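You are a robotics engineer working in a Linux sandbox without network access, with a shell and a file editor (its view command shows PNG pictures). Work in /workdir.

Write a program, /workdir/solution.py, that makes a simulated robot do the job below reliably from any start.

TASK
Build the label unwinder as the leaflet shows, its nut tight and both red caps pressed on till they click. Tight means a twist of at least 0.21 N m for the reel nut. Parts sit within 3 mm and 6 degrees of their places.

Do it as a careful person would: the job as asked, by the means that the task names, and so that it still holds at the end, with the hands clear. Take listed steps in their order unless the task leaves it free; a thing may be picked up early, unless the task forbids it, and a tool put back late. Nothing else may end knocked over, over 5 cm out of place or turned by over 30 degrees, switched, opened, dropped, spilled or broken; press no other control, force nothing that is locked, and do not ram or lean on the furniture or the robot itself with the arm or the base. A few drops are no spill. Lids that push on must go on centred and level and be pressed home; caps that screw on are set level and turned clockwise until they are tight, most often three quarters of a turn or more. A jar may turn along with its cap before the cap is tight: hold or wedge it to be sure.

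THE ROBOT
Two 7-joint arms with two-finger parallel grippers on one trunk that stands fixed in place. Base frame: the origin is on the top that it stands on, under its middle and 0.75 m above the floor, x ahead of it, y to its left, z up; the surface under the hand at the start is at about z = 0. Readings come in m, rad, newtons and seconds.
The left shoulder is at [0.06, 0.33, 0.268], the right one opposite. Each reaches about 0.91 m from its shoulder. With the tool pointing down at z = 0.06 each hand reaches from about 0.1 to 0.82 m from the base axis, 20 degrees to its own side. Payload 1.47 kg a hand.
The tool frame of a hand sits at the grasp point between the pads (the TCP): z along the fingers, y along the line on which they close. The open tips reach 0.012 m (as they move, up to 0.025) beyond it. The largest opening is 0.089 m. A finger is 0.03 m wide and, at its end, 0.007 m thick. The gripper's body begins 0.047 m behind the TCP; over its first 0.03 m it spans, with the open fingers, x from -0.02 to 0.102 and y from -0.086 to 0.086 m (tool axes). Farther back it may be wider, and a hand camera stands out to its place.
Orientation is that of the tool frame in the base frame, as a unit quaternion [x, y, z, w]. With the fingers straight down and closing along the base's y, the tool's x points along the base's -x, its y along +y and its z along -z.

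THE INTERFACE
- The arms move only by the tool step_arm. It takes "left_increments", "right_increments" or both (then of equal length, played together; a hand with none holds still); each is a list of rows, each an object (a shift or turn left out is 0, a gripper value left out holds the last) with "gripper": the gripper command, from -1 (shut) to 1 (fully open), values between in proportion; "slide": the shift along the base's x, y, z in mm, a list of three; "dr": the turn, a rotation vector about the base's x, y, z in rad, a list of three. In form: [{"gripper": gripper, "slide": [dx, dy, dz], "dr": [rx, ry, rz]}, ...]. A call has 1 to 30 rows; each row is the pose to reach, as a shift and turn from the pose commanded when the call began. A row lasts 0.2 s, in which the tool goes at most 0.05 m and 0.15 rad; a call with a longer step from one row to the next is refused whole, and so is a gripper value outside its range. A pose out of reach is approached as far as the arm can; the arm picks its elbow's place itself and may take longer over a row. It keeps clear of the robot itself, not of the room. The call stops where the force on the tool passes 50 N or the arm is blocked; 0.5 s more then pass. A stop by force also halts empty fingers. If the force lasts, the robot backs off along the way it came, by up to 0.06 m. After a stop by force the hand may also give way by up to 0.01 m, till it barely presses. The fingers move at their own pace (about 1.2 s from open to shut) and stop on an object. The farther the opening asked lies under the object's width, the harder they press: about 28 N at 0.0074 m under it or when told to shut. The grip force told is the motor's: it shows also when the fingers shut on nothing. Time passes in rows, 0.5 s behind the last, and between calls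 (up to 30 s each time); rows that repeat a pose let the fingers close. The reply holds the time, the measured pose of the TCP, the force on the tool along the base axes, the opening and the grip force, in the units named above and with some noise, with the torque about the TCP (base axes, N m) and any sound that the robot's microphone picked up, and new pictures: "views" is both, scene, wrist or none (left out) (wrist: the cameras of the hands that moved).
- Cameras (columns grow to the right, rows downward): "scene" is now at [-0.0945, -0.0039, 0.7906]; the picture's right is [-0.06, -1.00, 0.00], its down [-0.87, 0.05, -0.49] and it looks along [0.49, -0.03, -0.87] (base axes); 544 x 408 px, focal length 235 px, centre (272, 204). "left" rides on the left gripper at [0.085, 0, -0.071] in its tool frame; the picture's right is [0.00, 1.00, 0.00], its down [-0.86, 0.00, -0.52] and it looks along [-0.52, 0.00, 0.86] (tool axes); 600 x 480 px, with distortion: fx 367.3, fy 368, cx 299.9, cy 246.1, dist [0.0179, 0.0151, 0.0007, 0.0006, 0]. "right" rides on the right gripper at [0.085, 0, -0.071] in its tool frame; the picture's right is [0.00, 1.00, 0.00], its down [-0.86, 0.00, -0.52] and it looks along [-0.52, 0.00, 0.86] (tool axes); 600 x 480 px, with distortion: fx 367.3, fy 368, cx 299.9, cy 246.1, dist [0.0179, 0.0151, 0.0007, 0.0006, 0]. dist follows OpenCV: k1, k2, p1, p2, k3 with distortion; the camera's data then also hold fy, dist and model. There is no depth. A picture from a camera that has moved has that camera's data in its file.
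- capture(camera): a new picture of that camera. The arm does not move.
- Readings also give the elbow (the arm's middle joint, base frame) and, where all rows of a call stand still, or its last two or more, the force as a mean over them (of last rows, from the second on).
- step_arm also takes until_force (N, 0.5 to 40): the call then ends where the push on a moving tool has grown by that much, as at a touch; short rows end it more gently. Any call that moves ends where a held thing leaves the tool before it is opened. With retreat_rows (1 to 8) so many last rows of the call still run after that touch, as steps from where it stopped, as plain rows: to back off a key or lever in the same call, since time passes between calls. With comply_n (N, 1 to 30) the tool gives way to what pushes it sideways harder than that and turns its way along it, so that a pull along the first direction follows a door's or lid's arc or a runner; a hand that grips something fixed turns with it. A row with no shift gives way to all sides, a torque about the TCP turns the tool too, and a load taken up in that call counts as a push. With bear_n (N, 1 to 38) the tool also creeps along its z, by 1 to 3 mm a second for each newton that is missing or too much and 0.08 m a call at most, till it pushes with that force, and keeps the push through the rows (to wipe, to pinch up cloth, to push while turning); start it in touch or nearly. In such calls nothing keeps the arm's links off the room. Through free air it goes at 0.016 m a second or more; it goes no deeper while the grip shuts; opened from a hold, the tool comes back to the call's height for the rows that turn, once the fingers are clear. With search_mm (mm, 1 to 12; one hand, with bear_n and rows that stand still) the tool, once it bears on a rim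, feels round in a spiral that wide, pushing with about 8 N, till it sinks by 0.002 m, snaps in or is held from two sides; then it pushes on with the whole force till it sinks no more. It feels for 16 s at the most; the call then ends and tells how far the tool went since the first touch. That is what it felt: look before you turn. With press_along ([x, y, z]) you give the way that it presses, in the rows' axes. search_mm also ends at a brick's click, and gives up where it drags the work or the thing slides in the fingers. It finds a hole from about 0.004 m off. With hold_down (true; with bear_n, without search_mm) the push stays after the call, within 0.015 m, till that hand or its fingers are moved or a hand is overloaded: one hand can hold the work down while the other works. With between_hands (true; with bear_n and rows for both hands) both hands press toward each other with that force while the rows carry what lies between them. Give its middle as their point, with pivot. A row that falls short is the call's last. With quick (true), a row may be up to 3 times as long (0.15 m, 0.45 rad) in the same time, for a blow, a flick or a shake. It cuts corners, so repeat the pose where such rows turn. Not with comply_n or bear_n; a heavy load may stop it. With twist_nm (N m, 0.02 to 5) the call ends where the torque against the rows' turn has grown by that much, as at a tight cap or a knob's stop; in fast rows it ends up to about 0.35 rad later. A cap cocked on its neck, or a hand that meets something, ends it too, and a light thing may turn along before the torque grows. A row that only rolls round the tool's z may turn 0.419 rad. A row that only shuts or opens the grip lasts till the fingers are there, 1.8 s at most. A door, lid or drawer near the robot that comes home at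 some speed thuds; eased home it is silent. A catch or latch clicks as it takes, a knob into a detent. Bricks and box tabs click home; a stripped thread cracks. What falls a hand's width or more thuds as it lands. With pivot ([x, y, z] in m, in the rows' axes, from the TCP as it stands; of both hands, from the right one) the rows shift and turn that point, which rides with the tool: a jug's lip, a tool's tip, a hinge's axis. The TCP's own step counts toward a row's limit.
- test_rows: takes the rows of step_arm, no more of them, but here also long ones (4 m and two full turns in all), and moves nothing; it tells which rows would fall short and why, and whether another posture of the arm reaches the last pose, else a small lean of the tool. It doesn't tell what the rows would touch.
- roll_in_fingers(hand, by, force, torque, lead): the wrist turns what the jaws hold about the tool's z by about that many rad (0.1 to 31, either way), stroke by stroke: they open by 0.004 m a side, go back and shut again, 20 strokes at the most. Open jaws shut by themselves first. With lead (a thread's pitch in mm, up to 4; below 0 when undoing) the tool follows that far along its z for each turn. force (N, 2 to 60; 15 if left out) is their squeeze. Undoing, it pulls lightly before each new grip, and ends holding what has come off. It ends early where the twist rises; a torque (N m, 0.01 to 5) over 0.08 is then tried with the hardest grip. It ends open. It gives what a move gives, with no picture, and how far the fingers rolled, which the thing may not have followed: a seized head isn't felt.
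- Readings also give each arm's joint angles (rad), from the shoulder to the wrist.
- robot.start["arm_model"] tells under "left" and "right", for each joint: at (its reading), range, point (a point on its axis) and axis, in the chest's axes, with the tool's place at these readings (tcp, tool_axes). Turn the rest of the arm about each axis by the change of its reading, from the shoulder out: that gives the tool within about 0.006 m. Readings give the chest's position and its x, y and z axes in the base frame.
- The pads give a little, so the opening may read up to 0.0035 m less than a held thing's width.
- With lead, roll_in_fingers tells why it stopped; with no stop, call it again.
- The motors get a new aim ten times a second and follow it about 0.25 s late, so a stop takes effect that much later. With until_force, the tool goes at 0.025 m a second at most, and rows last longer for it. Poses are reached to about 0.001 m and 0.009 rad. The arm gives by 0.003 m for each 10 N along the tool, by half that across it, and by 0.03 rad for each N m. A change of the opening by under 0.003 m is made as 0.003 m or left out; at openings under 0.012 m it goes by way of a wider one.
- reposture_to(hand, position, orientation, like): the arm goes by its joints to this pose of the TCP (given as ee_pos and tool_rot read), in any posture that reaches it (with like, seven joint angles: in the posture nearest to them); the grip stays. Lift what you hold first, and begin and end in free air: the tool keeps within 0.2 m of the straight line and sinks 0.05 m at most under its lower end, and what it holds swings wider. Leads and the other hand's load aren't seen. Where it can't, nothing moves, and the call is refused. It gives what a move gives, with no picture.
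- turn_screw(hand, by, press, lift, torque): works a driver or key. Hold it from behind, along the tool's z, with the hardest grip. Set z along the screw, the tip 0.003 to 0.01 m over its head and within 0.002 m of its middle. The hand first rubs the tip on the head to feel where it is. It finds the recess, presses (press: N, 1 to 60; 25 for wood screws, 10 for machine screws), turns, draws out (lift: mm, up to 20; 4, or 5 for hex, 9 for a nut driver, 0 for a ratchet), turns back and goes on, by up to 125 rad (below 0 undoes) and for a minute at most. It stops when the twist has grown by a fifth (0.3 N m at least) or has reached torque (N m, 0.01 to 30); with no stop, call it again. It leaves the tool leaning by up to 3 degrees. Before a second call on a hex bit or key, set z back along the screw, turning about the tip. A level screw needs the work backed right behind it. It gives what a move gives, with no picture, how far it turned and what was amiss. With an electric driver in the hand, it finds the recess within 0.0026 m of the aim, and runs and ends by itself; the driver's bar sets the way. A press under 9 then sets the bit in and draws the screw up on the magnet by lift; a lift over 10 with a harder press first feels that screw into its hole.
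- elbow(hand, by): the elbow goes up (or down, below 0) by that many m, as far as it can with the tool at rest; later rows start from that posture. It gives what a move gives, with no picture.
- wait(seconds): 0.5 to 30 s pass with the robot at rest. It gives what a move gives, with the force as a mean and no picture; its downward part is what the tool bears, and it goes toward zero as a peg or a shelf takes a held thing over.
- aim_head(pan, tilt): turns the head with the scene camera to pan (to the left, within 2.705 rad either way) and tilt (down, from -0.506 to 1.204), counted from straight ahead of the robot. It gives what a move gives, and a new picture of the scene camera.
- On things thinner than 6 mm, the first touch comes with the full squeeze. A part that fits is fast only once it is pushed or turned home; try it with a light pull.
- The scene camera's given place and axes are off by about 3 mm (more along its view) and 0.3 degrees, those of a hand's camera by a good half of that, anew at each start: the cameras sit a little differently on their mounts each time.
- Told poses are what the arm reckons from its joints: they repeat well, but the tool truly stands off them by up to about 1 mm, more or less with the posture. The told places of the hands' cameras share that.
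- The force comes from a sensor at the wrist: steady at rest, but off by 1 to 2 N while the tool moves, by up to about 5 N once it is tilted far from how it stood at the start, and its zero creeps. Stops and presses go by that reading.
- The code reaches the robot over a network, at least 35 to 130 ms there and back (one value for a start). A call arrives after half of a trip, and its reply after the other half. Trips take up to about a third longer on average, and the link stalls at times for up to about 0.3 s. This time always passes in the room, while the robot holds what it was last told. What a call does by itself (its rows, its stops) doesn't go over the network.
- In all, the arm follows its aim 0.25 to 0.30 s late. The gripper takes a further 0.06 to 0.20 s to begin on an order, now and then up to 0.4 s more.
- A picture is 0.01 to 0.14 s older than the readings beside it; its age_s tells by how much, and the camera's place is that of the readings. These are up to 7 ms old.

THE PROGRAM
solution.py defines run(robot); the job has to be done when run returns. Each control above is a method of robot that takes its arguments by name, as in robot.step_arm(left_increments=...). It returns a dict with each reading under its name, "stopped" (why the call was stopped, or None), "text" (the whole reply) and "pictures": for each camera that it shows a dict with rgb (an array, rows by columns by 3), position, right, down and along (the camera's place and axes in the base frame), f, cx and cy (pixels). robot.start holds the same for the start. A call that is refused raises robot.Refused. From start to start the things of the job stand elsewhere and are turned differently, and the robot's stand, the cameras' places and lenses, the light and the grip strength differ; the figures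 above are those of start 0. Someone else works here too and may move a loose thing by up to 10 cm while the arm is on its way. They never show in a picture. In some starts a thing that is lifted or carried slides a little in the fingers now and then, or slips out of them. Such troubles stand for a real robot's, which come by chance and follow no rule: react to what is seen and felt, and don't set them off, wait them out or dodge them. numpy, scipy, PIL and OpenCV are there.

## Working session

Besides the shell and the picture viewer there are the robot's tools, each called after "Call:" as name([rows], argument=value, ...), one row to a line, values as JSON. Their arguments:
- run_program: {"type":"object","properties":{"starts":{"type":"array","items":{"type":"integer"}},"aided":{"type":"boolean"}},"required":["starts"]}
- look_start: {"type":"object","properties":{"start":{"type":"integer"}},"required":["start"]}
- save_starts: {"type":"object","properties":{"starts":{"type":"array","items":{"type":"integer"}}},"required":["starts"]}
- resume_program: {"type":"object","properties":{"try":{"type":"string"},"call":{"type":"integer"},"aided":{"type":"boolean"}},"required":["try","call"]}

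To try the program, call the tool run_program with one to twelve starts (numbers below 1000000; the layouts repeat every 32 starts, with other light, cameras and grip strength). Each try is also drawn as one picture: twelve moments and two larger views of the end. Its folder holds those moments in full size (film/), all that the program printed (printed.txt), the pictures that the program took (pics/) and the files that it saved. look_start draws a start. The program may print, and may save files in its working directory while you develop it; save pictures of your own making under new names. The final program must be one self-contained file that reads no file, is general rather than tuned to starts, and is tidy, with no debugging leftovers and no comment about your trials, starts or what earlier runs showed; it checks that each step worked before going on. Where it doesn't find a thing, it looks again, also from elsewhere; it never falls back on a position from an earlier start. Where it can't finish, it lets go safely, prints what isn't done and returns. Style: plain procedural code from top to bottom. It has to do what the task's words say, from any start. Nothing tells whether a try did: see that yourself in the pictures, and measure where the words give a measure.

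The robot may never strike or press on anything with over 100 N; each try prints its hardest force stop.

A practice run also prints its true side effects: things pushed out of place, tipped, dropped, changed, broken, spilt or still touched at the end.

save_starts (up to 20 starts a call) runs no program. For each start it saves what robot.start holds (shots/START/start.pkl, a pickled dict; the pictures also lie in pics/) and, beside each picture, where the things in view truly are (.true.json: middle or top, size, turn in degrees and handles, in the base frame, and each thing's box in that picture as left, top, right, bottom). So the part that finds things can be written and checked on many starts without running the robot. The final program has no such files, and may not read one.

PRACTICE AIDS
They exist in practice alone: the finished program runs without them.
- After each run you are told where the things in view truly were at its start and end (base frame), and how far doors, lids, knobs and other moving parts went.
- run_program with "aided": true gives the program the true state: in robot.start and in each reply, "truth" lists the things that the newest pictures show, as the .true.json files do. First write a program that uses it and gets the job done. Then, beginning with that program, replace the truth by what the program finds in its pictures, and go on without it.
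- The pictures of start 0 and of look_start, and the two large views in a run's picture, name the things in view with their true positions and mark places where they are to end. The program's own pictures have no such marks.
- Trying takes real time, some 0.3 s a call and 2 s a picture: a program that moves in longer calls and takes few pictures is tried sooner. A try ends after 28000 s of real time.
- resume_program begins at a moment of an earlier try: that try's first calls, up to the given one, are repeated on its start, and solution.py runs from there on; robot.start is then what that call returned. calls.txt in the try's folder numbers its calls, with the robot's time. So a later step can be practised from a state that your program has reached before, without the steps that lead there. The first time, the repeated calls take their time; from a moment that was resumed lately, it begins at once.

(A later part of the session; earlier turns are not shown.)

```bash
    fitted = [item for item in state["things"] if "seat" in item]
    solids = covers([base] + fitted, base["place"], 0.35)
    for reach in (radius, 0.14, 0.14):
        pictures = views(hand, base["place"] + 0.04 * UP, BASE_VIEW, 3, [base] + fitted)
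        rough = rough_fixture("base", pictures, base["place"], reach, solids)
        sightings = [exact_fixture(rough, [picture], solids) for picture in pictures]
        best = max(sightings, key=lambda item: item["support"])
        move_base(best["place"], best["frame"])
        sightings = [sight_base(picture) for picture in pictures]
        if min(item["support"] for item in sightings) > 0.55 and length(best["place"] - rough["place"]) < 0.02:
            move_base(calibrate(hand, pictures, sightings), best["frame"])
            state["pictures"] += pictures
            return
    raise Trouble("the base is not to be found")


def sight_base(picture, solids=()):
    """The base as this one picture shows it, close to where it is known to stand."""
    base = known("base")[0]
    solids = covers([base], base["place"], 0.35) + list(solids)
    return settle(base, [picture], [0.01, 0.01, 0.003, 0.004, 0.004, 0.05], [0.005, 0.005, 0.003, 0, 0, 0.03], solids)


def inspect(item):
    """Looks at a loose part closely from two sides and notes its pose. Forgets it if it isn't there."""
    pictures = views(viewer(item["place"], CLOSE_VIEW), item["place"], CLOSE_VIEW, 2, [item])
    seen = find_part(item["kind"], pictures, item["place"], 0.03, [item])
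    note("inspect", seen)
    item.update(seen, sure=seen["support"] > 0.55)
    if not item["sure"]:
        state["things"] = others([item])
    return item["sure"]


def spot_part(kind, pictures, middle, radius):
    """Notes one more part of this kind from wide pictures, with a close look where they leave doubt."""
    item = find_part(kind, pictures, middle, radius)
    note("spot", item)
    if item["support"] < 0.42:
        return False
    state["things"].append(item)
    item["sure"] = item["support"] > 0.68 and item["frame"][2, 2] == 1
    return item["support"] > 0.68 or inspect(item)


def survey_board(board):
    """Measures a board and notes the parts on and round it that are still missing."""
    pictures = views(viewer(board["place"], WIDE_VIEW), board["place"], WIDE_VIEW, 2, [board])
    state["pictures"] += pictures
    solids = covers([board], board["place"], 0.35)
    seen = exact_fixture(rough_fixture(board["kind"], pictures, board["place"], 0.04, solids), pictures, solids)
    board.update(place=seen["place"] * [1, 1, 0], frame=turn(bearing(seen["frame"][:, 0]) * UP))
    leaflet = known("leaflet")[0]
    pictures_so_far = state["pictures"]
    seen = rough_fixture("leaflet", pictures_so_far, leaflet["place"], 0.03, TRUNK)
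    leaflet.update(exact_fixture(seen, pictures_so_far[1:], body(known("base")[0])))
    if board["kind"] == "guide board" and not known("plate"):
        plate = thing("plate", point_of(board, PLATE_IN_RACK), board["frame"], sure=True)
        state["things"].append(plate)
    for kind in BOARD_PARTS[board["kind"]]:
        if len(known(kind)) < BOARD_PARTS[board["kind"]].count(kind):
            spot_part(kind, pictures, board["place"], 0.19)


def survey():
    """Finds the leaflet, the base, the boards and the parts."""
    for hand in HANDS:
        park(hand)
    state["pictures"] = [snap("scene")]
    for kind in ("leaflet", "base") + BOARDS:
        item = rough_fixture(kind, state["pictures"], np.array([0.35, -0.02, 0]), 0.42, TRUNK + bodies())
        note("fixture", item)
        state["things"].append(item)
    for kind in BOARDS[::-1]:
        survey_board(known(kind)[0])


def search(kind, near):
    """Looks for a part that has gone astray: round its last place first, then further afield."""
    fixtures = [item["place"] for name in BOARDS + ("base",) for item in known(name)]
    around = [near + 0.2 * heading(angle) for angle in np.arange(6) * np.pi / 3]
    for middle in [near] + sorted(fixtures, key=lambda place: length(place - near)) + around:
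        middle = middle * [1, 1, 0]
        try:
            if spot_part(kind, views(viewer(middle, WIDE_VIEW), middle, WIDE_VIEW, 2), middle, 0.19):
                return
        except Trouble as trouble:
            print(trouble)
    raise Trouble(f"no {kind} is to be found")
E
cat > src/h_plan.py <<'E'


# ---------------------------------------------------------------- planning grips and places

# Where the jaws take a part: its width there, the two ends of that stretch along its axis,
# and how far down the axis the fingertips go in a grip from the top.
GRIPS = dict(bush=(0.032, -0.006, 0.006, -0.0035), disc=(0.024, -0.0075, 0.0105, -0.001),
             roll=(0.056, -0.021, 0.021, -0.002), nut=(0.0275, -0.003, 0.008, -0.003),
             roller=(0.020, -0.0275, 0.0275, 0.005), cap=(0.016, -0.008, 0.006, -0.004),
             plate=(0.004, -0.030, 0.030, 0.010))
# The tilt from which a part that is let go falls back onto its foot.
STEADY = dict(bush=0.5, disc=0.3, roll=0.35, nut=0.4, roller=0.1, cap=0.4, plate=0.0)
PALM = 0.047
HOVER = 0.06
RELEASE = 0.012


def in_hand(kind, slant, aside, depth, height):
    """A part between the pads, in the tool's axes. Its top leans towards the camera by `slant`; the point of its
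    axis at `height` lies `aside` of the pads' middle and `depth` behind the fingertips."""
    frame = turn([0, np.pi - slant, 0]) @ turn(np.pi / 2 * UP * (kind == "plate"))
    place = [aside, 0, tip_reach(GRIPS[kind][0]) - depth] - height * frame[:, 2]
    return thing(kind, place, frame, slant=slant)


@functools.cache
def holds(kind, straight):
    """Firm ways to hold a part, in line with the tool or else at a slant, each with its cost."""
    width, low, high, tips = GRIPS[kind]
    asides = (0, -0.004, 0.004, -0.008, 0.008)
    if straight:
        options = [(0, aside, depth, tips) for aside in asides + (-0.011, 0.011) for depth in (0, -0.002, -0.004)]
    else:
        slants = np.radians([20, 35, 45, 55, 65, 75, 90, 110, 135, 160, 180])
        heights = (low + high) / 2 + np.array([0, 0.014] if high > 0.025 else [0])
        options = [(side * slant, aside, depth, height) for side in (1, -1) for slant in slants
                   for aside in asides for depth in (0.003, 0.005, 0.007, 0.011, 0.02) for height in heights]
    found, balls = [], hand_balls(width + 0.004)
    for slant, aside, depth, height in options:
        load = in_hand(kind, slant, aside, depth, height)
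        line = load["place"] + np.linspace(low, high, 25)[:, None] * load["frame"][:, 2]
        on_pad = (high - low) * np.mean((np.abs(line[:, 0]) < 0.0135) & (line[:, 2] < tip_reach(width) - 0.001))
        if on_pad > 0.0045 and np.min(distance_to(balls[:, :3], body(load)) - balls[:, 3]) > 0:
            load["cost"] = 30 * abs(aside) + 80 * max(0, 0.012 - on_pad) + 100 * max(0, 0.007 * (not straight) - depth)
            found.append(load)
    return found


def floors():
    """The flat things that parts rest on, which the fingertips come close to."""
    return [TABLE] + [body(item)[0] for kind in BOARDS + ("base",) for item in known(kind)]


def grips(item, loads):
    """The ways to take a part, as one of these loads, that the hand has room for; each with its cost."""
    kind, width = item["kind"], GRIPS[item["kind"]][0]
    spins = turn(np.outer(np.arange(0, 24, 12 if kind == "plate" else 1) * np.pi / 12, UP))
    if kind in ("bush", "roller"):
        spins = np.concatenate([spins, turn([np.pi, 0, 0]) @ spins])
    frames = item["frame"] @ spins[:, None] @ np.array([load["frame"].T for load in loads])
    fit_for_use = (frames[..., 2, 2] < -np.cos(1.15)) & (np.abs(frames[..., 2, 1]) < 0.45) & (frames[..., 2, 0] > -0.8)
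    loads, frames = [loads[i] for i in np.nonzero(fit_for_use)[1]], frames[fit_for_use]
    if not loads:
        return []
    places = item["place"] - apply(frames, np.array([load["place"] for load in loads]))
    ground, standing = within(floors(), item["place"], 0.15), covers([item], item["place"], 0.25)
    costs = np.array([load["cost"] for load in loads]) + 2 * np.abs(frames[:, 2, 1]) + 0.3 * (1 + frames[:, 2, 2])
    for place, frame in state["failed grips"]:
        costs += 1.5 * (length(places - place) < 0.006) * (length(turn_between(frames, frame)) < 0.5)
    shut = balls_gap(places, frames, hand_balls(width), ground)
    found = []
    for spare in (0.016, 0.009, 0.005):
        balls, some = hand_balls(width + spare), np.flatnonzero(shut > 0.0008)
        low = np.minimum(shut[some], balls_gap(places[some], frames[some], balls, ground))
        gap = np.min([balls_gap(places[some] + offset, frames[some], balls, standing)
                      for offset in (0, -0.02 * frames[some, :, 2], -0.04 * frames[some, :, 2], 0.03 * UP)], 0)
        extra = 2 * ramp(gap, 0.008, 0) ** 2 + 0.4 * ramp(gap, 0.02, 0) + ramp(low, 0.003, 0) + ramp(spare, 0.016, 0) ** 2
        found += [dict(place=places[i], frame=frames[i], load=loads[i], opening=width + spare, cost=costs[i] + more)
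                  for i, more, fine in zip(some, extra, (low > 0.0008) & (gap > 0.0005)) if fine]
    return found


def reachable(hand, options, skip, offsets):
    """Those poses that the arm can take, also when shifted by the offsets; the first offset gives their joints."""
    if not options:
        return []
    places, frames = (np.array([option[key] for option in options]) for key in ("place", "frame"))
    wrist, solids = hand_balls(0.03)[-3:], obstacles(hand, skip)
    joints, gaps = zip(*(postures(hand, places + frames @ own + world, frames, wrist, solids) for own, world in offsets))
    gaps = np.min(gaps, 0)
    extra = ramp(gaps, 0.04, 0) + 0.06 * np.abs(joints[0] - joints_of(hand)).max(1) + 0.4 * (hand != state["active"])
    return sorted((dict(options[i], hand=hand, joints=joints[0][i], cost=options[i]["cost"] + extra[i])
                   for i in np.flatnonzero(gaps > 0.008)), key=lambda option: option["cost"])


def reachable_grips(hand, item, options):
    options = sorted(options, key=lambda option: option["cost"])[:500]
    return reachable(hand, options, [item], [(-HOVER * UP, 0), (0 * UP, 0), (0 * UP, HOVER * UP)])


def upright(load, yaw):
    """The tool's frame that holds its load upright, turned to yaw."""
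    return turn(np.multiply.outer(yaw, UP)) @ load["frame"].T


def release_height(load, seat):
    """How high a part's middle is when it is let go: on its seat, unless the spindle would meet the palm first."""
    over_spindle = np.array_equal(seat[:2], SPINDLE[:2])
    return max(seat[2], over_spindle * (SPINDLE[2] + 0.003 - PALM - load["place"][2]))


def entry_of(seat):
    """The top of the spindle, pin or slot that belongs to a seat."""
    return min([SPINDLE, SLOT, *PINS], key=lambda top: length((top - seat)[:2]))


def fittings(hand, load, seat):
    """The ways in which this hand can put its load on the seat, with the joints for a look beforehand."""
    kind, base = load["kind"], known("base")[0]
    yaws = bearing(base["frame"][:, 0]) + np.arange(0, 24, 12 if kind == "plate" else 1) * np.pi / 12
    frames = upright(load, yaws)
    height = release_height(load, seat)
    places = point_of(base, seat * [1, 1, 0] + height * UP) - frames @ load["place"]
    gaps = balls_gap(places, frames, hand_balls(GRIPS[kind][0] + RELEASE), bodies())
    behind = np.minimum(frames[:, :, 0] @ (base["place"] - point_of(base, seat)), 0)
    options = [dict(place=place, frame=frame, yaw=yaw, cost=ramp(gap, 0.01, 0) - 8 * lack)
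               for place, frame, yaw, gap, lack in zip(places, frames, yaws, gaps, behind) if gap > 0.0015]
    rise = entry_of(seat)[2] + depth_below(kind, np.eye(3)) - height
    back = np.array([0.012 - SHAPES[kind][0]["half"][:2].max() * (1.3 if kind == "disc" else 1), 0, 0])
    return reachable(hand, options, [], [(back, (rise + 0.04) * UP), (0 * UP, rise * UP), (0 * UP, 0)])


def free_spots(kind, skip):
    """Level places on the table and the boards with nothing near, each with its distance from things."""
    base, scene = known("base")[0], state["pictures"][0]
    spots = np.array([[x, y, 0] for x in np.arange(0.1, 0.7, 0.025) for y in np.arange(-0.55, 0.45, 0.025)])
    radius = length(skin(kind)[:, :2]).max()
    slabs = [dict(solid, half=solid["half"] + UP) for solid in floors()[1:3]]
    edge = distance_to(spots, slabs)
    ground = sample(cv2.blur(likeness(scene, "table") * scene["clear"], (9, 9)), project(scene, spots)[0])
    close = distance_to(spots, slabs + body(base)) < 0.15
    spots[edge < 0, 2] = BOARD_TOP
    room = distance_to(spots + 0.012 * UP, covers(skip, base["place"], 1) + walls())
    fine = (np.abs(edge) > radius + 0.012) & ((edge < 0) | (ground > 0.6)) & close & (room > radius + 0.03)
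    return spots[fine], np.minimum(room, np.where(edge > 0, edge + 0.03, 1))[fine]


def stances(load):
    """Leans of the hand at which it can leave its load on a flat top, standing or else lying; cheapest first."""
    kind, found = load["kind"], []
    balls = np.vstack([hand_balls(GRIPS[kind][0]), hand_balls(GRIPS[kind][0] + RELEASE)])
    slant = np.arctan2(load["frame"][0, 2], -load["frame"][2, 2])
    for lean in np.append(np.radians(np.arange(-50, 70, 5)), np.clip(slant, -0.87, 1.15)):
        frame, tilt = hand_frame(0.0, lean), abs(wrap(slant - lean))
        height = depth_below(kind, frame @ load["frame"]) - frame[2] @ load["place"]
        drop = max(0, 0.0015 - np.min(height + balls[:, :3] @ frame[2] - balls[:, 3]))
        if tilt <= STEADY[kind]:
            cost = (tilt / max(STEADY[kind], 0.01)) ** 2
        elif abs(tilt - np.pi / 2) < 0.35 and kind not in ("bush", "disc"):
            cost = 5 + 4 * abs(tilt - np.pi / 2)
        else:
            continue
        if drop < 0.003:
            found.append(dict(lean=lean, height=height + drop, drop=drop, cost=cost + 300 * drop + 0.6 * lean ** 2))
    return sorted(found, key=lambda stance: stance["cost"])


def resting_places(hand, load, seat, skip=()):
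    """Where this hand can set its load down so that a hand that serves the seat can take it from above."""
    kind = load["kind"]
    spots, room = free_spots(kind, skip)
    straight = holds(kind, True)[0]
    served = np.zeros(len(spots), bool)
    for taker in HANDS:
        if fittings(taker, straight, seat):
            for yaw in (0.0, np.pi):
                frames = np.tile(hand_frame(yaw), (len(spots), 1, 1))
                served |= np.all([postures(taker, spots + height * UP, frames, hand_balls(0.05)[-6:],
                                           obstacles(taker, skip))[1] > 0.015 for height in (0.03, 0.13)], 0)
    costs = 8 * np.maximum(0, 0.09 - room) + length(spots - pose_of(hand)[0]) + 10 * ~served
    order = np.argsort(costs)[:60]
    balls = hand_balls(GRIPS[kind][0] + RELEASE)
    for stance in stances(load)[:12:2]:
        frames = np.repeat([hand_frame(yaw, stance["lean"]) for yaw in np.arange(12) * np.pi / 6], len(order), 0)
        places = np.tile(spots[order], (12, 1)) - (frames @ load["place"]) * [1, 1, 0] + stance["height"] * UP
        gaps = balls_gap(places, frames, balls, covers(skip, known("base")[0]["place"], 1))
        gaps[balls_gap(places, frames, balls, floors()) < 0.001] = 0
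        options = [dict(stance, place=place, frame=frame, cost=stance["cost"] + cost + ramp(gap, 0.03, 0))
                   for place, frame, cost, gap in zip(places, frames, np.tile(costs[order], 12), gaps) if gap > 0.008]
        options = reachable(hand, options, skip, [(0 * UP, 0.05 * UP), (0 * UP, 0), (-HOVER * UP, 0)])
        if options:
            return options
    return []


def plan_grip(item, seat):
    """The best way to take a part: straight, by a hand that can fit it, or else so as to set it down afresh."""
    kind = item["kind"]
    straight = grips(item, holds(kind, True))
    direct = [grip for hand in HANDS if fittings(hand, holds(kind, True)[0], seat)
              for grip in reachable_grips(hand, item, straight)[:30]]
    for grip in sorted(direct, key=lambda grip: grip["cost"]):
        if grip["cost"] < 3.2 and fittings(grip["hand"], grip["load"], seat):
            return dict(grip, direct=True)
    loads = [dict(load, cost=load["cost"] + stance["cost"]) for load in holds(kind, True) + holds(kind, False)
             for stance in stances(load)[:1]]
    options = grips(item, loads)
    options = [grip for hand in HANDS for grip in reachable_grips(hand, item, options)[:8]]
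    for grip in sorted(options, key=lambda grip: grip["cost"]):
        if resting_places(grip["hand"], grip["load"], seat, [item]):
            return dict(grip, direct=False, cost=grip["cost"] + 3)
    return None
E
cat > src/i_work.py <<'E'


# ---------------------------------------------------------------- taking and setting down

def holding(hand):
    load = state["load"][hand]
    return load is not None and abs(opening_of(hand) - GRIPS[load["kind"]][0] + 0.001) < 0.0035


def in_world(hand):
    """The held part in the base frame."""
    load, (tcp, frame) = state["load"][hand], pose_of(hand)
    return thing(load["kind"], tcp + frame @ load["place"], frame @ load["frame"])


def measure_load(hand, picture):
    """Sees how the part really sits between the fingers."""
    if not holding(hand):
        raise Trouble(f"the {state['load'][hand]['kind']} has left the fingers")
    load, (tcp, frame) = state["load"][hand], picture["tool"]
    half, tip = GRIPS[load["kind"]][0] / 2, tip_reach(opening_of(hand))
    fingers = [box([-0.015, low, tip - 0.06], [0.015, low + 0.01, tip]) for low in (half, -half - 0.01)]
    own = dict(picture, position=(picture["position"] - tcp) @ frame, axes=frame.T @ picture["axes"],
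               clear=np.pad(np.ones(np.subtract(picture["clear"].shape, 8), np.float32), 4))
    seen = settle(load, [own], [0.004, 0.0007, 0.0012, 0.005, 0.06, 0.005], [0.004, 0.0005, 0.003, 0, 0.1, 0], fingers)
    note("load", seen, load)
    load.update(seen)


def let_go(hand):
    """Opens the fingers a little; the part is noted where it was left."""
    item = in_world(hand)
    set_opening(hand, GRIPS[item["kind"]][0] + RELEASE)
    state["load"][hand] = None
    state["things"].append(item)
    return item


def pick_up(item, grip):
    """Takes a part as planned, after a last look at it from right above."""
    hand, frame, kind = use(grip["hand"]), grip["frame"], item["kind"]
    travel(hand, grip["joints"])
    set_opening(hand, grip["opening"])
    seen = settle(item, [snap(hand)], [0.005, 0.005, 0.001, 0.03, 0.03, 0.05], [0.004, 0.004, 0.001, 0, 0, 0.05],
                  covers([item], item["place"], 0.2) + within(floors(), item["place"], 0.1))
    note("hover", seen, item)
    if seen["support"] < (0.3 if kind == "plate" else 0.5) or length(seen["place"] - item["place"]) > 0.006:
        item["sure"] = False
        raise Trouble(f"the {kind} is not where it was")
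    place = grip["place"] + seen["place"] - item["place"]
    for back in (0.02, 0):
        reply = glide(hand, place - back * frame[:, 2], frame, until_force=3, rest=1)
        if reply["stopped"]:
            break
    if length(pose_of(hand)[0] - place) < 0.0025:
        play(hand, [dict(gripper=-1)])
        tcp, facing = pose_of(hand)
        state["load"][hand] = dict(grip["load"], place=grip["load"]["place"] + (place - tcp) @ facing * [1, 0, 1])
    note("grip", hand, pose_of(hand)[0] - place, opening_of(hand), reply["stopped"])
    if not holding(hand):
        state["load"][hand], item["sure"] = None, False
        state["failed grips"].append((grip["place"], frame))
        set_opening(hand, grip["opening"])
        glide(hand, place - HOVER * frame[:, 2], frame)
        raise Trouble(f"the fingers did not get round the {kind}")
    state["things"] = others([item])
    shift(hand, 0.025 * UP, step=0.008)
    shift(hand, (HOVER - 0.025) * UP, rest=1)
    measure_load(hand, snap(hand))
    return hand


def set_down(hand, seat):
    """Leaves the held part on a free spot, on its foot if that can be done."""
    options = resting_places(hand, state["load"][hand], seat)
    rest = next((option for option in options[:20] if route(hand, option["joints"])), None)
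    if rest is None:
        raise Trouble(f"there is no place to set the {state['load'][hand]['kind']} down")
    note("set down", rest["place"], np.degrees(rest["lean"]), rest["drop"], rest["cost"])
    travel(hand, rest["joints"])
    glide(hand, rest["place"] + 0.012 * UP, rest["frame"])
    glide(hand, rest["place"] - 0.001 * UP, rest["frame"], until_force=2, step=0.002)
    if not holding(hand):
        raise Trouble(f"the {state['load'][hand]['kind']} has left the fingers")
    item = let_go(hand)
    shift(hand, -HOVER * rest["frame"][:, 2], step=0.012)
    item["sure"] = False


def take(kind, seat):
    """Gets a part of this kind into a hand that can fit it, setting it down and gripping it anew if need be."""
    for _ in range(5):
        for item in [item for item in known(kind) if "seat" not in item]:
            if not item["sure"] and not inspect(item):
                state["last seen"][kind] = item["place"]
        loose = [item for item in known(kind) if "seat" not in item]
        if not loose:
            search(kind, state["last seen"].get(kind, known("base")[0]["place"]))
            continue
        plans = [(item, grip) for item in loose for grip in [plan_grip(item, seat)] if grip]
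        if not plans:
            raise Trouble(f"there is no way to take the {kind}")
        item, grip = min(plans, key=lambda plan: plan[1]["cost"])
        note("plan", item, grip["hand"], grip["direct"], np.degrees(grip["load"]["slant"]), grip["load"]["place"], grip["opening"], grip["cost"])
        hand = pick_up(item, grip)
        if grip["direct"]:
            return hand
        set_down(hand, seat)
    raise Trouble(f"the {kind} does not come to stand upright")


# ---------------------------------------------------------------- fitting

def heard(reply, sound):
    return sound in str(reply.get("heard", ""))


def line_up(hand, seat):
    """Brings the held part just over the spindle, pin or slot, by one picture of both. Gives the base as seen."""
    load = state["load"][hand]
    plan = next((plan for plan in fittings(hand, load, seat) if route(hand, plan["joints"])), None)
    if plan is None:
        raise Trouble(f"the {hand} hand cannot bring the {load['kind']} to its place")
    travel(hand, plan["joints"])
    picture = snap(hand)
    measure_load(hand, picture)
    base = sight_base(picture, body(in_world(hand)))
    note("base", base, known("base")[0])
    if base["support"] < 0.5:
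        find_base(hand, 0.14)
        raise Trouble("the base is not where it was")
    frame = upright(load, plan["yaw"] + wrap(bearing(base["frame"][:, 0]) - bearing(known("base")[0]["frame"][:, 0])))
    move_base(base["place"], base["frame"])
    place = point_of(base, entry_of(seat)) + depth_below(load["kind"], np.eye(3)) * UP - frame @ load["place"]
    for above in (0.015, 0.003, 0.003):
        glide(hand, place + above * UP, frame, rest=1)
    note("over", pose_of(hand)[0] - place)
    return base, place, frame


def slide_on(hand, seat):
    """Lowers the held part onto its spindle or pin or into the slot, as far as the hand can go with it."""
    base, entry, frame = line_up(hand, seat)
    load = state["load"][hand]
    depth = entry_of(seat)[2] + depth_below(load["kind"], np.eye(3)) - release_height(load, seat)
    for _ in range(4):
        reply = glide(hand, entry - (depth + 0.001) * UP, frame, until_force=3, step=0.004)
        sunk = (entry - pose_of(hand)[0])[2]
        note("sunk", sunk, depth, pose_of(hand)[0] - entry, state["reading"][hand + "_force"], reply["stopped"])
        if sunk > depth - 0.002:
            return
        if sunk < 0.003:
            break
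        reply = play(hand, [{}] * 5, bear_n=4, comply_n=1, press_along=[0, 0, -1])
        note("ease", pose_of(hand)[0] - entry, state["reading"][hand + "_force"], reply["stopped"])
        entry = pose_of(hand)[0] * [1, 1, 0] + entry[2] * UP
    shift(hand, (sunk + 0.015) * UP, step=0.01)
    raise Trouble(f"the {load['kind']} did not go on")


def withdraw(hand):
    shift(hand, (0.165 - pose_of(hand)[0][2]) * UP, step=0.02, rest=1)


def confirm(hand, item, seat):
    """Checks by a picture from above that the part has come to its seat."""
    picture = snap(hand)
    state["things"] = others([item])
    base = known("base")[0]
    item.update(place=point_of(base, seat), frame=base["frame"])
    base = sight_base(picture, body(item))
    seen = settle(dict(item, place=point_of(base, seat)), [picture], [0.002, 0.002, 0.004, 0.03, 0.03, 0.03],
                  [0.001, 0.001, 0.004, 0, 0, 0], covers([], item["place"], 0.2))
    miss = (seen["place"] - base["place"]) @ base["frame"] - seat
    note("confirm", seen["support"], base["support"], miss)
    state["things"].append(item)
    if seen["support"] < 0.3 or length(miss) > 0.003:
        item["sure"] = False
        raise Trouble(f"the {item['kind']} is not on its seat")
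    item["seat"] = seat
    move_base(base["place"], base["frame"])


def tighten(hand, seat):
    """Screws the nut down from the start of the thread until the twist is well above what tight asks for."""
    start = pose_of(hand)[0][2]
    for turns in (4, 3, 1.5):
        reply = command("roll_in_fingers", hand=hand, by=2 * np.pi * turns, force=20, torque=0.32, lead=1.25)
        note("roll", pose_of(hand)[0][2] - start, reply["fingers rolled"], reply["stopped"], reply.get("heard"))
        if reply["stopped"]:
            break
    if "torque asked" not in str(reply["stopped"]):
        raise Trouble("the nut does not get tight")


def press_cap(hand, cap):
    """Presses the cap home with the shut fingertips; True once it has clicked."""
    shift(hand, (cap["place"][2] + 0.013 + tip_reach(0) - pose_of(hand)[0][2]) * UP, step=0.01)
    play(hand, [dict(gripper=-1)])
    tcp, frame = pose_of(hand)
    glide(hand, cap["place"] + (0.012 + tip_reach(0)) * UP, frame)
    replies = [shift(hand, -0.01 * UP, until_force=3, step=0.002)]
    for force in (15, 26, 38):
        if not any(heard(reply, "snap") for reply in replies):
            replies.append(play(hand, [{}] * 8, bear_n=force))
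            note("press", force, pose_of(hand)[0], replies[-1].get(hand + "_mean force"), replies[-1].get("heard"))
    shift(hand, 0.015 * UP, step=0.005)
    return any(heard(reply, "snap") for reply in replies)


def fit_part(hand, kind, seat):
    """Puts the held part in its place and makes it fast."""
    slide_on(hand, seat + dict(nut=0.007, cap=0.002).get(kind, 0) * UP)
    item = let_go(hand)
    if kind == "nut":
        tighten(hand, seat)
    if kind == "cap" and not press_cap(hand, item):
        print("no click")
    withdraw(hand)
    confirm(hand, item, seat)


def recover():
    """After a mishap: notes a part that has slipped out of a hand as astray."""
    for hand in HANDS:
        if state["load"][hand] and not holding(hand):
            state["last seen"][state["load"][hand]["kind"]] = in_world(hand)["place"]
            state["load"][hand] = None


# ---------------------------------------------------------------- the job

STEPS = ([(kind, np.append(SPINDLE[:2], height)) for kind, height in
          (("bush", 0.022), ("disc", 0.0385), ("roll", 0.052), ("disc", 0.0835), ("nut", 0.102))]
         + [(kind, np.append(pin[:2], height)) for kind, height in (("roller", 0.0435), ("cap", 0.080)) for pin in PINS]
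         + [("plate", np.append(SLOT[:2], 0.046))])


def do_step(kind, seat):
    for _ in range(6):
        try:
            hand = next((hand for hand in HANDS if state["load"][hand]), None) or take(kind, seat)
            fit_part(hand, kind, seat)
            return
        except Trouble as trouble:
            print(f"Trying again: {trouble}.")
            recover()
    raise Trouble(f"the {kind} could not be fitted")


def run(robot):
    state.update({"robot": robot, "reading": robot.start, "arm_model": robot.start["arm_model"],
                  "chest": np.array(robot.start["chest position"]), "things": [], "load": dict.fromkeys(HANDS),
                  "mount": {}, "table colour": {}, "active": "right", "failed grips": [], "last seen": {}})
    done = 0
    try:
        survey()
        for kind, seat in STEPS:
            do_step(kind, seat)
            done += 1
        print("The unwinder is built.")
    except Trouble as trouble:
        print(f"Stopped: {trouble}. Not fitted: {', '.join(kind for kind, _ in STEPS[done:])}.")
E
cat > dev.py <<'E'


# ================= DEV
import pickle, time, traceback
np.set_printoptions(precision=1, suppress=True, linewidth=200)
LOG = []; NOTES = []; T0 = time.time(); _print = print
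def print(*a):
    NOTES.append(f"{len(LOG)-1} " + ' '.join(map(str, a))); _print(*a)
def _fmt(x, ref=None):
    if isinstance(x, dict):
        s = f"{x['kind']} {x['place']*1000} ax{x['frame'][:,2].round(2).tolist()} s={x.get('support',0):.2f}"
        return s
    if isinstance(x, (np.ndarray,)): return str(x*1000)
    if isinstance(x, (float, np.floating)): return f"{x:.4g}"
    if isinstance(x, str): return x[:70]
    return str(x)
def note(*a):
    if len(a) == 3 and isinstance(a[1], dict) and isinstance(a[2], dict):
        s = f"{a[0]} {a[1]['kind']} s={a[1].get('support',0):.2f} d={(a[1]['place']-a[2]['place'])*1000} rot={np.degrees(turn_between(a[2]['frame'],a[1]['frame']))}"
    else: s = ' '.join(_fmt(x) for x in a)
    NOTES.append(f"{len(LOG)-1} {s}")
    STATES.append((len(LOG)-1, a[0], pickle.dumps({k: v for k, v in state.items() if k not in ('robot', 'pictures', 'reading')})))
STATES = []
class Spy:
    def __init__(s, robot):
        s._r = robot; s.start = robot.start; s.Refused = robot.Refused; LOG.append(('start', {}, s._slim(robot.start)))
    def _slim(s, r):
        r = dict(r); r['pictures'] = {k: {**v, 'rgb': cv2.imencode('.png', v['rgb'][:, :, ::-1])[1]} for k, v in r.get('pictures', {}).items()}
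        return r
    def __getattr__(s, n):
        def f(**k):
            r = getattr(s._r, n)(**k); LOG.append((n, k, s._slim(r)))
            if r.get('heard'): NOTES.append(f"{len(LOG)-1} HEARD {r['heard']}")
            return r
        return f
_run = run
def run(robot):
    try: _run(Spy(robot))
    except Exception: NOTES.append(traceback.format_exc()); raise
    finally:
        NOTES.append(f"real {time.time()-T0:.0f}s cpu {time.process_time():.0f}s")
        pickle.dump(LOG, open('log.pkl', 'wb')); pickle.dump(STATES, open('states.pkl', 'wb')); open('notes.txt', 'w').write('\n'.join(NOTES) + '\n')
E
cat > build.sh <<'E'
#!/bin/sh
cd /workdir; cat src/[a-y]_*.py dev.py > solution.py; python3 -m py_compile solution.py && wc -l solution.py
E
chmod +x build.sh; echo 'def note(*a): pass' >> dv.py; cat > t8.py <<'E'
# offline planning check on truth (upright/tilt approximations)
from dv import *
import lay,time,pickle
NAMES={'unwinder base':'base','reel disc':'disc','pickup label roll':'roll','brass bush':'bush','guide roller':'roller','peel plate':'plate','reel nut':'nut','pin cap':'cap','reel board':'reel board','guide board':'guide board','unwinder leaflet':'leaflet'}
from cache import *
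for i in [int(a) for a in sys.argv[1:]]:
    D,th,F=prepared(DATA[i]); state['things']=[t for t in F]; state['pictures']=[D[0][1]]
    state.update({'active':'right','failed grips':[]})
    for b in F[2:]:
        tr=[t for t in th if t['kind']==b['kind']]
        if tr: b.update(place=tr[0]['place'],frame=tr[0]['frame'])
    for t in th:
        if t['kind'] in GRIPS:
            P=views_of(D,t); state['things'].append(find_part(t['kind'],P,t['place'],.02) if t['tilt'] else t)
    r=dict(state['reading'])
    for h in HANDS:
        q=np.append(PARKED,0); r[h+'_joint angles']=q; r[h+'_ee_pos']=chain(h,q)[0][0]
    state['reading']=r; o=[]
    for k,seat in STEPS:
        t0=time.time(); L=[(it,plan_grip(it,seat)) for it in known(k) if 'seat' not in it]
        if not L: continue
        it,g=min(L,key=lambda p:p[1]['cost'] if p[1] else 99)
        o.append(f"{k}{tilt(it):.0f}:"+(f"{g['hand'][0]}{'' if g['direct'] else '*'+str(round(np.degrees(g['load']['slant'])))} {g['cost']:.1f}" if g else 'NONE')+f" {time.time()-t0:.0f}s")
        it['seat']=seat; move_base(F[1]['place'],F[1]['frame'])
    print(DATA[i][-7:],' | '.join(o),flush=True)
E
export OMP_NUM_THREADS=1 OPENBLAS_NUM_THREADS=1; ./build.sh; python3 t8.py 0 1 2 3 4 5 6 > o1.txt 2>&1 & python3 t8.py 7 8 9 10 11 12 > o2.txt 2>&1; wait; cat o1.txt o2.txt
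```

```text
1549 solution.py
_start0 bush23:r*35 4.2 2s | disc0:r 0.2 1s | roll0:r 0.1 0s | disc0:r 0.3 0s | nut0:r 0.4 1s | roller0:r 0.1 3s | roller90:r*65 6.2 2s | cap0:r 0.4 2s | cap0:r 0.4 1s | plate0:r 0.1 0s
start26 bush0:r*-20 5.0 2s | disc0:r 0.3 1s | roll0:r 0.7 1s | disc0:r 0.3 0s | nut48:r*-45 4.3 2s | roller0:r 0.1 3s | roller90:r*90 8.1 2s | cap0:r 0.7 2s | cap88:r*75 6.3 1s | plate0:r 0.1 0s
start48 bush0:r 0.6 1s | disc0:r 0.3 1s | roll0:r 0.1 1s | disc0:r 1.2 0s | nut0:r 0.5 1s | roller0:r 0.1 2s | roller0:r 0.1 1s | cap0:r 0.4 1s | cap89:r*-65 9.7 1s | plate0:r 0.1 0s
start68 bush24:r 2.0 0s | disc0:r 0.2 1s | roll0:r 0.1 0s | disc0:l 1.1 0s | nut47:r*-35 3.9 2s | roller0:r 0.1 2s | roller0:r 0.1 1s | cap0:r 0.4 1s | cap0:l 1.1 0s | plate0:r 0.1 0s
start69 bush0:r 0.6 0s | disc0:r 0.3 1s | roll0:r 0.7 1s | disc0:r 0.3 1s | nut90:r*75 4.7 1s | roller0:r 0.1 2s | roller0:r 0.1 1s | cap0:r 0.4 1s | cap0:r 0.4 1s | plate0:r 0.1 0s
start75 bush0:l 1.0 0s | disc0:l 0.7 2s | roll13:r*35 3.5 3s | disc0:r*0 3.3 1s | nut31:r 0.8 0s | roller0:r 0.1 2s | roller0:r 0.1 1s | cap0:r 0.6 1s | cap0:r 0.7 0s | plate0:r 0.1 0s
start76 bush0:r 0.6 1s | disc0:r 0.2 1s | roll0:r 0.2 0s | disc0:r 0.3 1s | nut0:l 0.9 1s | roller90:l*65 7.1 4s | roller90:l*-55 7.9 2s | cap0:l 0.8 2s | cap90:l*-90 9.1 1s | plate0:l 0.5 0s
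start84 bush0:r 0.6 1s | disc0:r 0.2 1s | roll0:r 0.5 1s | disc0:r 0.3 1s | nut0:l*20 4.4 3s | roller0:l 0.5 6s | roller79:r*55 4.7 5s | cap0:r 0.5 3s | cap0:NONE 2s | plate0:l 0.5 0s
start85 bush23:l*-20 4.3 2s | disc0:r 0.3 2s | roll0:r 0.1 1s | disc0:r*-20 3.4 1s | nut10:r 0.6 1s | roller0:r 0.1 2s | roller0:r 0.1 1s | cap0:r 0.3 1s | cap0:r 0.4 1s | plate0:r 0.1 0s
start86 bush0:r 0.6 1s | disc0:r 0.2 1s | roll0:r 0.1 0s | disc0:r 0.3 1s | nut0:r 0.3 1s | roller0:r 0.1 5s | roller69:r*-45 4.0 4s | cap0:r 0.4 1s | cap0:r 0.7 0s | plate0:r 0.1 0s
start89 bush31:r*-35 4.8 1s | disc0:r 0.3 1s | roll0:r 0.1 1s | disc0:r 0.3 1s | nut0:r 0.5 1s | roller0:r 0.1 3s | roller89:r*65 5.3 2s | cap0:r 0.4 2s | cap93:r*90 9.8 1s | plate0:r 0.1 0s
start92 bush0:l 1.0 0s | disc0:r 0.3 1s | roll0:r 0.1 0s | disc0:r 0.3 1s | nut0:r 0.3 1s | roller0:r 0.1 3s | roller90:r*65 4.8 2s | cap90:r*-35 5.7 2s | cap0:NONE 1s | plate0:r 0.1 0s
start95 bush0:r 0.6 1s | disc0:r 0.3 2s | roll0:r 0.4 1s | disc8:r*-20 3.4 1s | nut47:r*-45 4.0 2s | roller0:r 0.1 3s | roller90:r*-45 4.3 2s | cap0:r 0.4 1s | cap0:r 0.5 1s | plate0:r 0.1 0s
```

```bash
cd /workdir && wc -l src/*.py dev.py && cat build.sh && cat dev.py
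```

```text
  116 src/a_basic.py
   97 src/b_shapes.py
  131 src/c_kin.py
  105 src/d_move.py
  266 src/e_see.py
  153 src/f_find.py
  164 src/g_look.py
  212 src/h_plan.py
  263 src/i_work.py
   42 dev.py
 1549 total
#!/bin/sh
cd /workdir; cat src/[a-y]_*.py dev.py > solution.py; python3 -m py_compile solution.py && wc -l solution.py


# ================= DEV
import pickle, time, traceback
np.set_printoptions(precision=1, suppress=True, linewidth=200)
LOG = []; NOTES = []; T0 = time.time(); _print = print
def print(*a):
    NOTES.append(f"{len(LOG)-1} " + ' '.join(map(str, a))); _print(*a)
def _fmt(x, ref=None):
    if isinstance(x, dict):
        s = f"{x['kind']} {x['place']*1000} ax{x['frame'][:,2].round(2).tolist()} s={x.get('support',0):.2f}"
        return s
    if isinstance(x, (np.ndarray,)): return str(x*1000)
    if isinstance(x, (float, np.floating)): return f"{x:.4g}"
    if isinstance(x, str): return x[:70]
    return str(x)
def note(*a):
    if len(a) == 3 and isinstance(a[1], dict) and isinstance(a[2], dict):
        s = f"{a[0]} {a[1]['kind']} s={a[1].get('support',0):.2f} d={(a[1]['place']-a[2]['place'])*1000} rot={np.degrees(turn_between(a[2]['frame'],a[1]['frame']))}"
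    else: s = ' '.join(_fmt(x) for x in a)
    NOTES.append(f"{len(LOG)-1} {s}")
    STATES.append((len(LOG)-1, a[0], pickle.dumps({k: v for k, v in state.items() if k not in ('robot', 'pictures', 'reading')})))
STATES = []
class Spy:
    def __init__(s, robot):
        s._r = robot; s.start = robot.start; s.Refused = robot.Refused; LOG.append(('start', {}, s._slim(robot.start)))
    def _slim(s, r):
        r = dict(r); r['pictures'] = {k: {**v, 'rgb': cv2.imencode('.png', v['rgb'][:, :, ::-1])[1]} for k, v in r.get('pictures', {}).items()}
        return r
    def __getattr__(s, n):
        def f(**k):
            r = getattr(s._r, n)(**k); LOG.append((n, k, s._slim(r)))
            if r.get('heard'): NOTES.append(f"{len(LOG)-1} HEARD {r['heard']}")
            return r
        return f
_run = run
def run(robot):
    try: _run(Spy(robot))
    except Exception: NOTES.append(traceback.format_exc()); raise
    finally:
        NOTES.append(f"real {time.time()-T0:.0f}s cpu {time.process_time():.0f}s")
        pickle.dump(LOG, open('log.pkl', 'wb')); pickle.dump(STATES, open('states.pkl', 'wb')); open('notes.txt', 'w').write('\n'.join(NOTES) + '\n')
```

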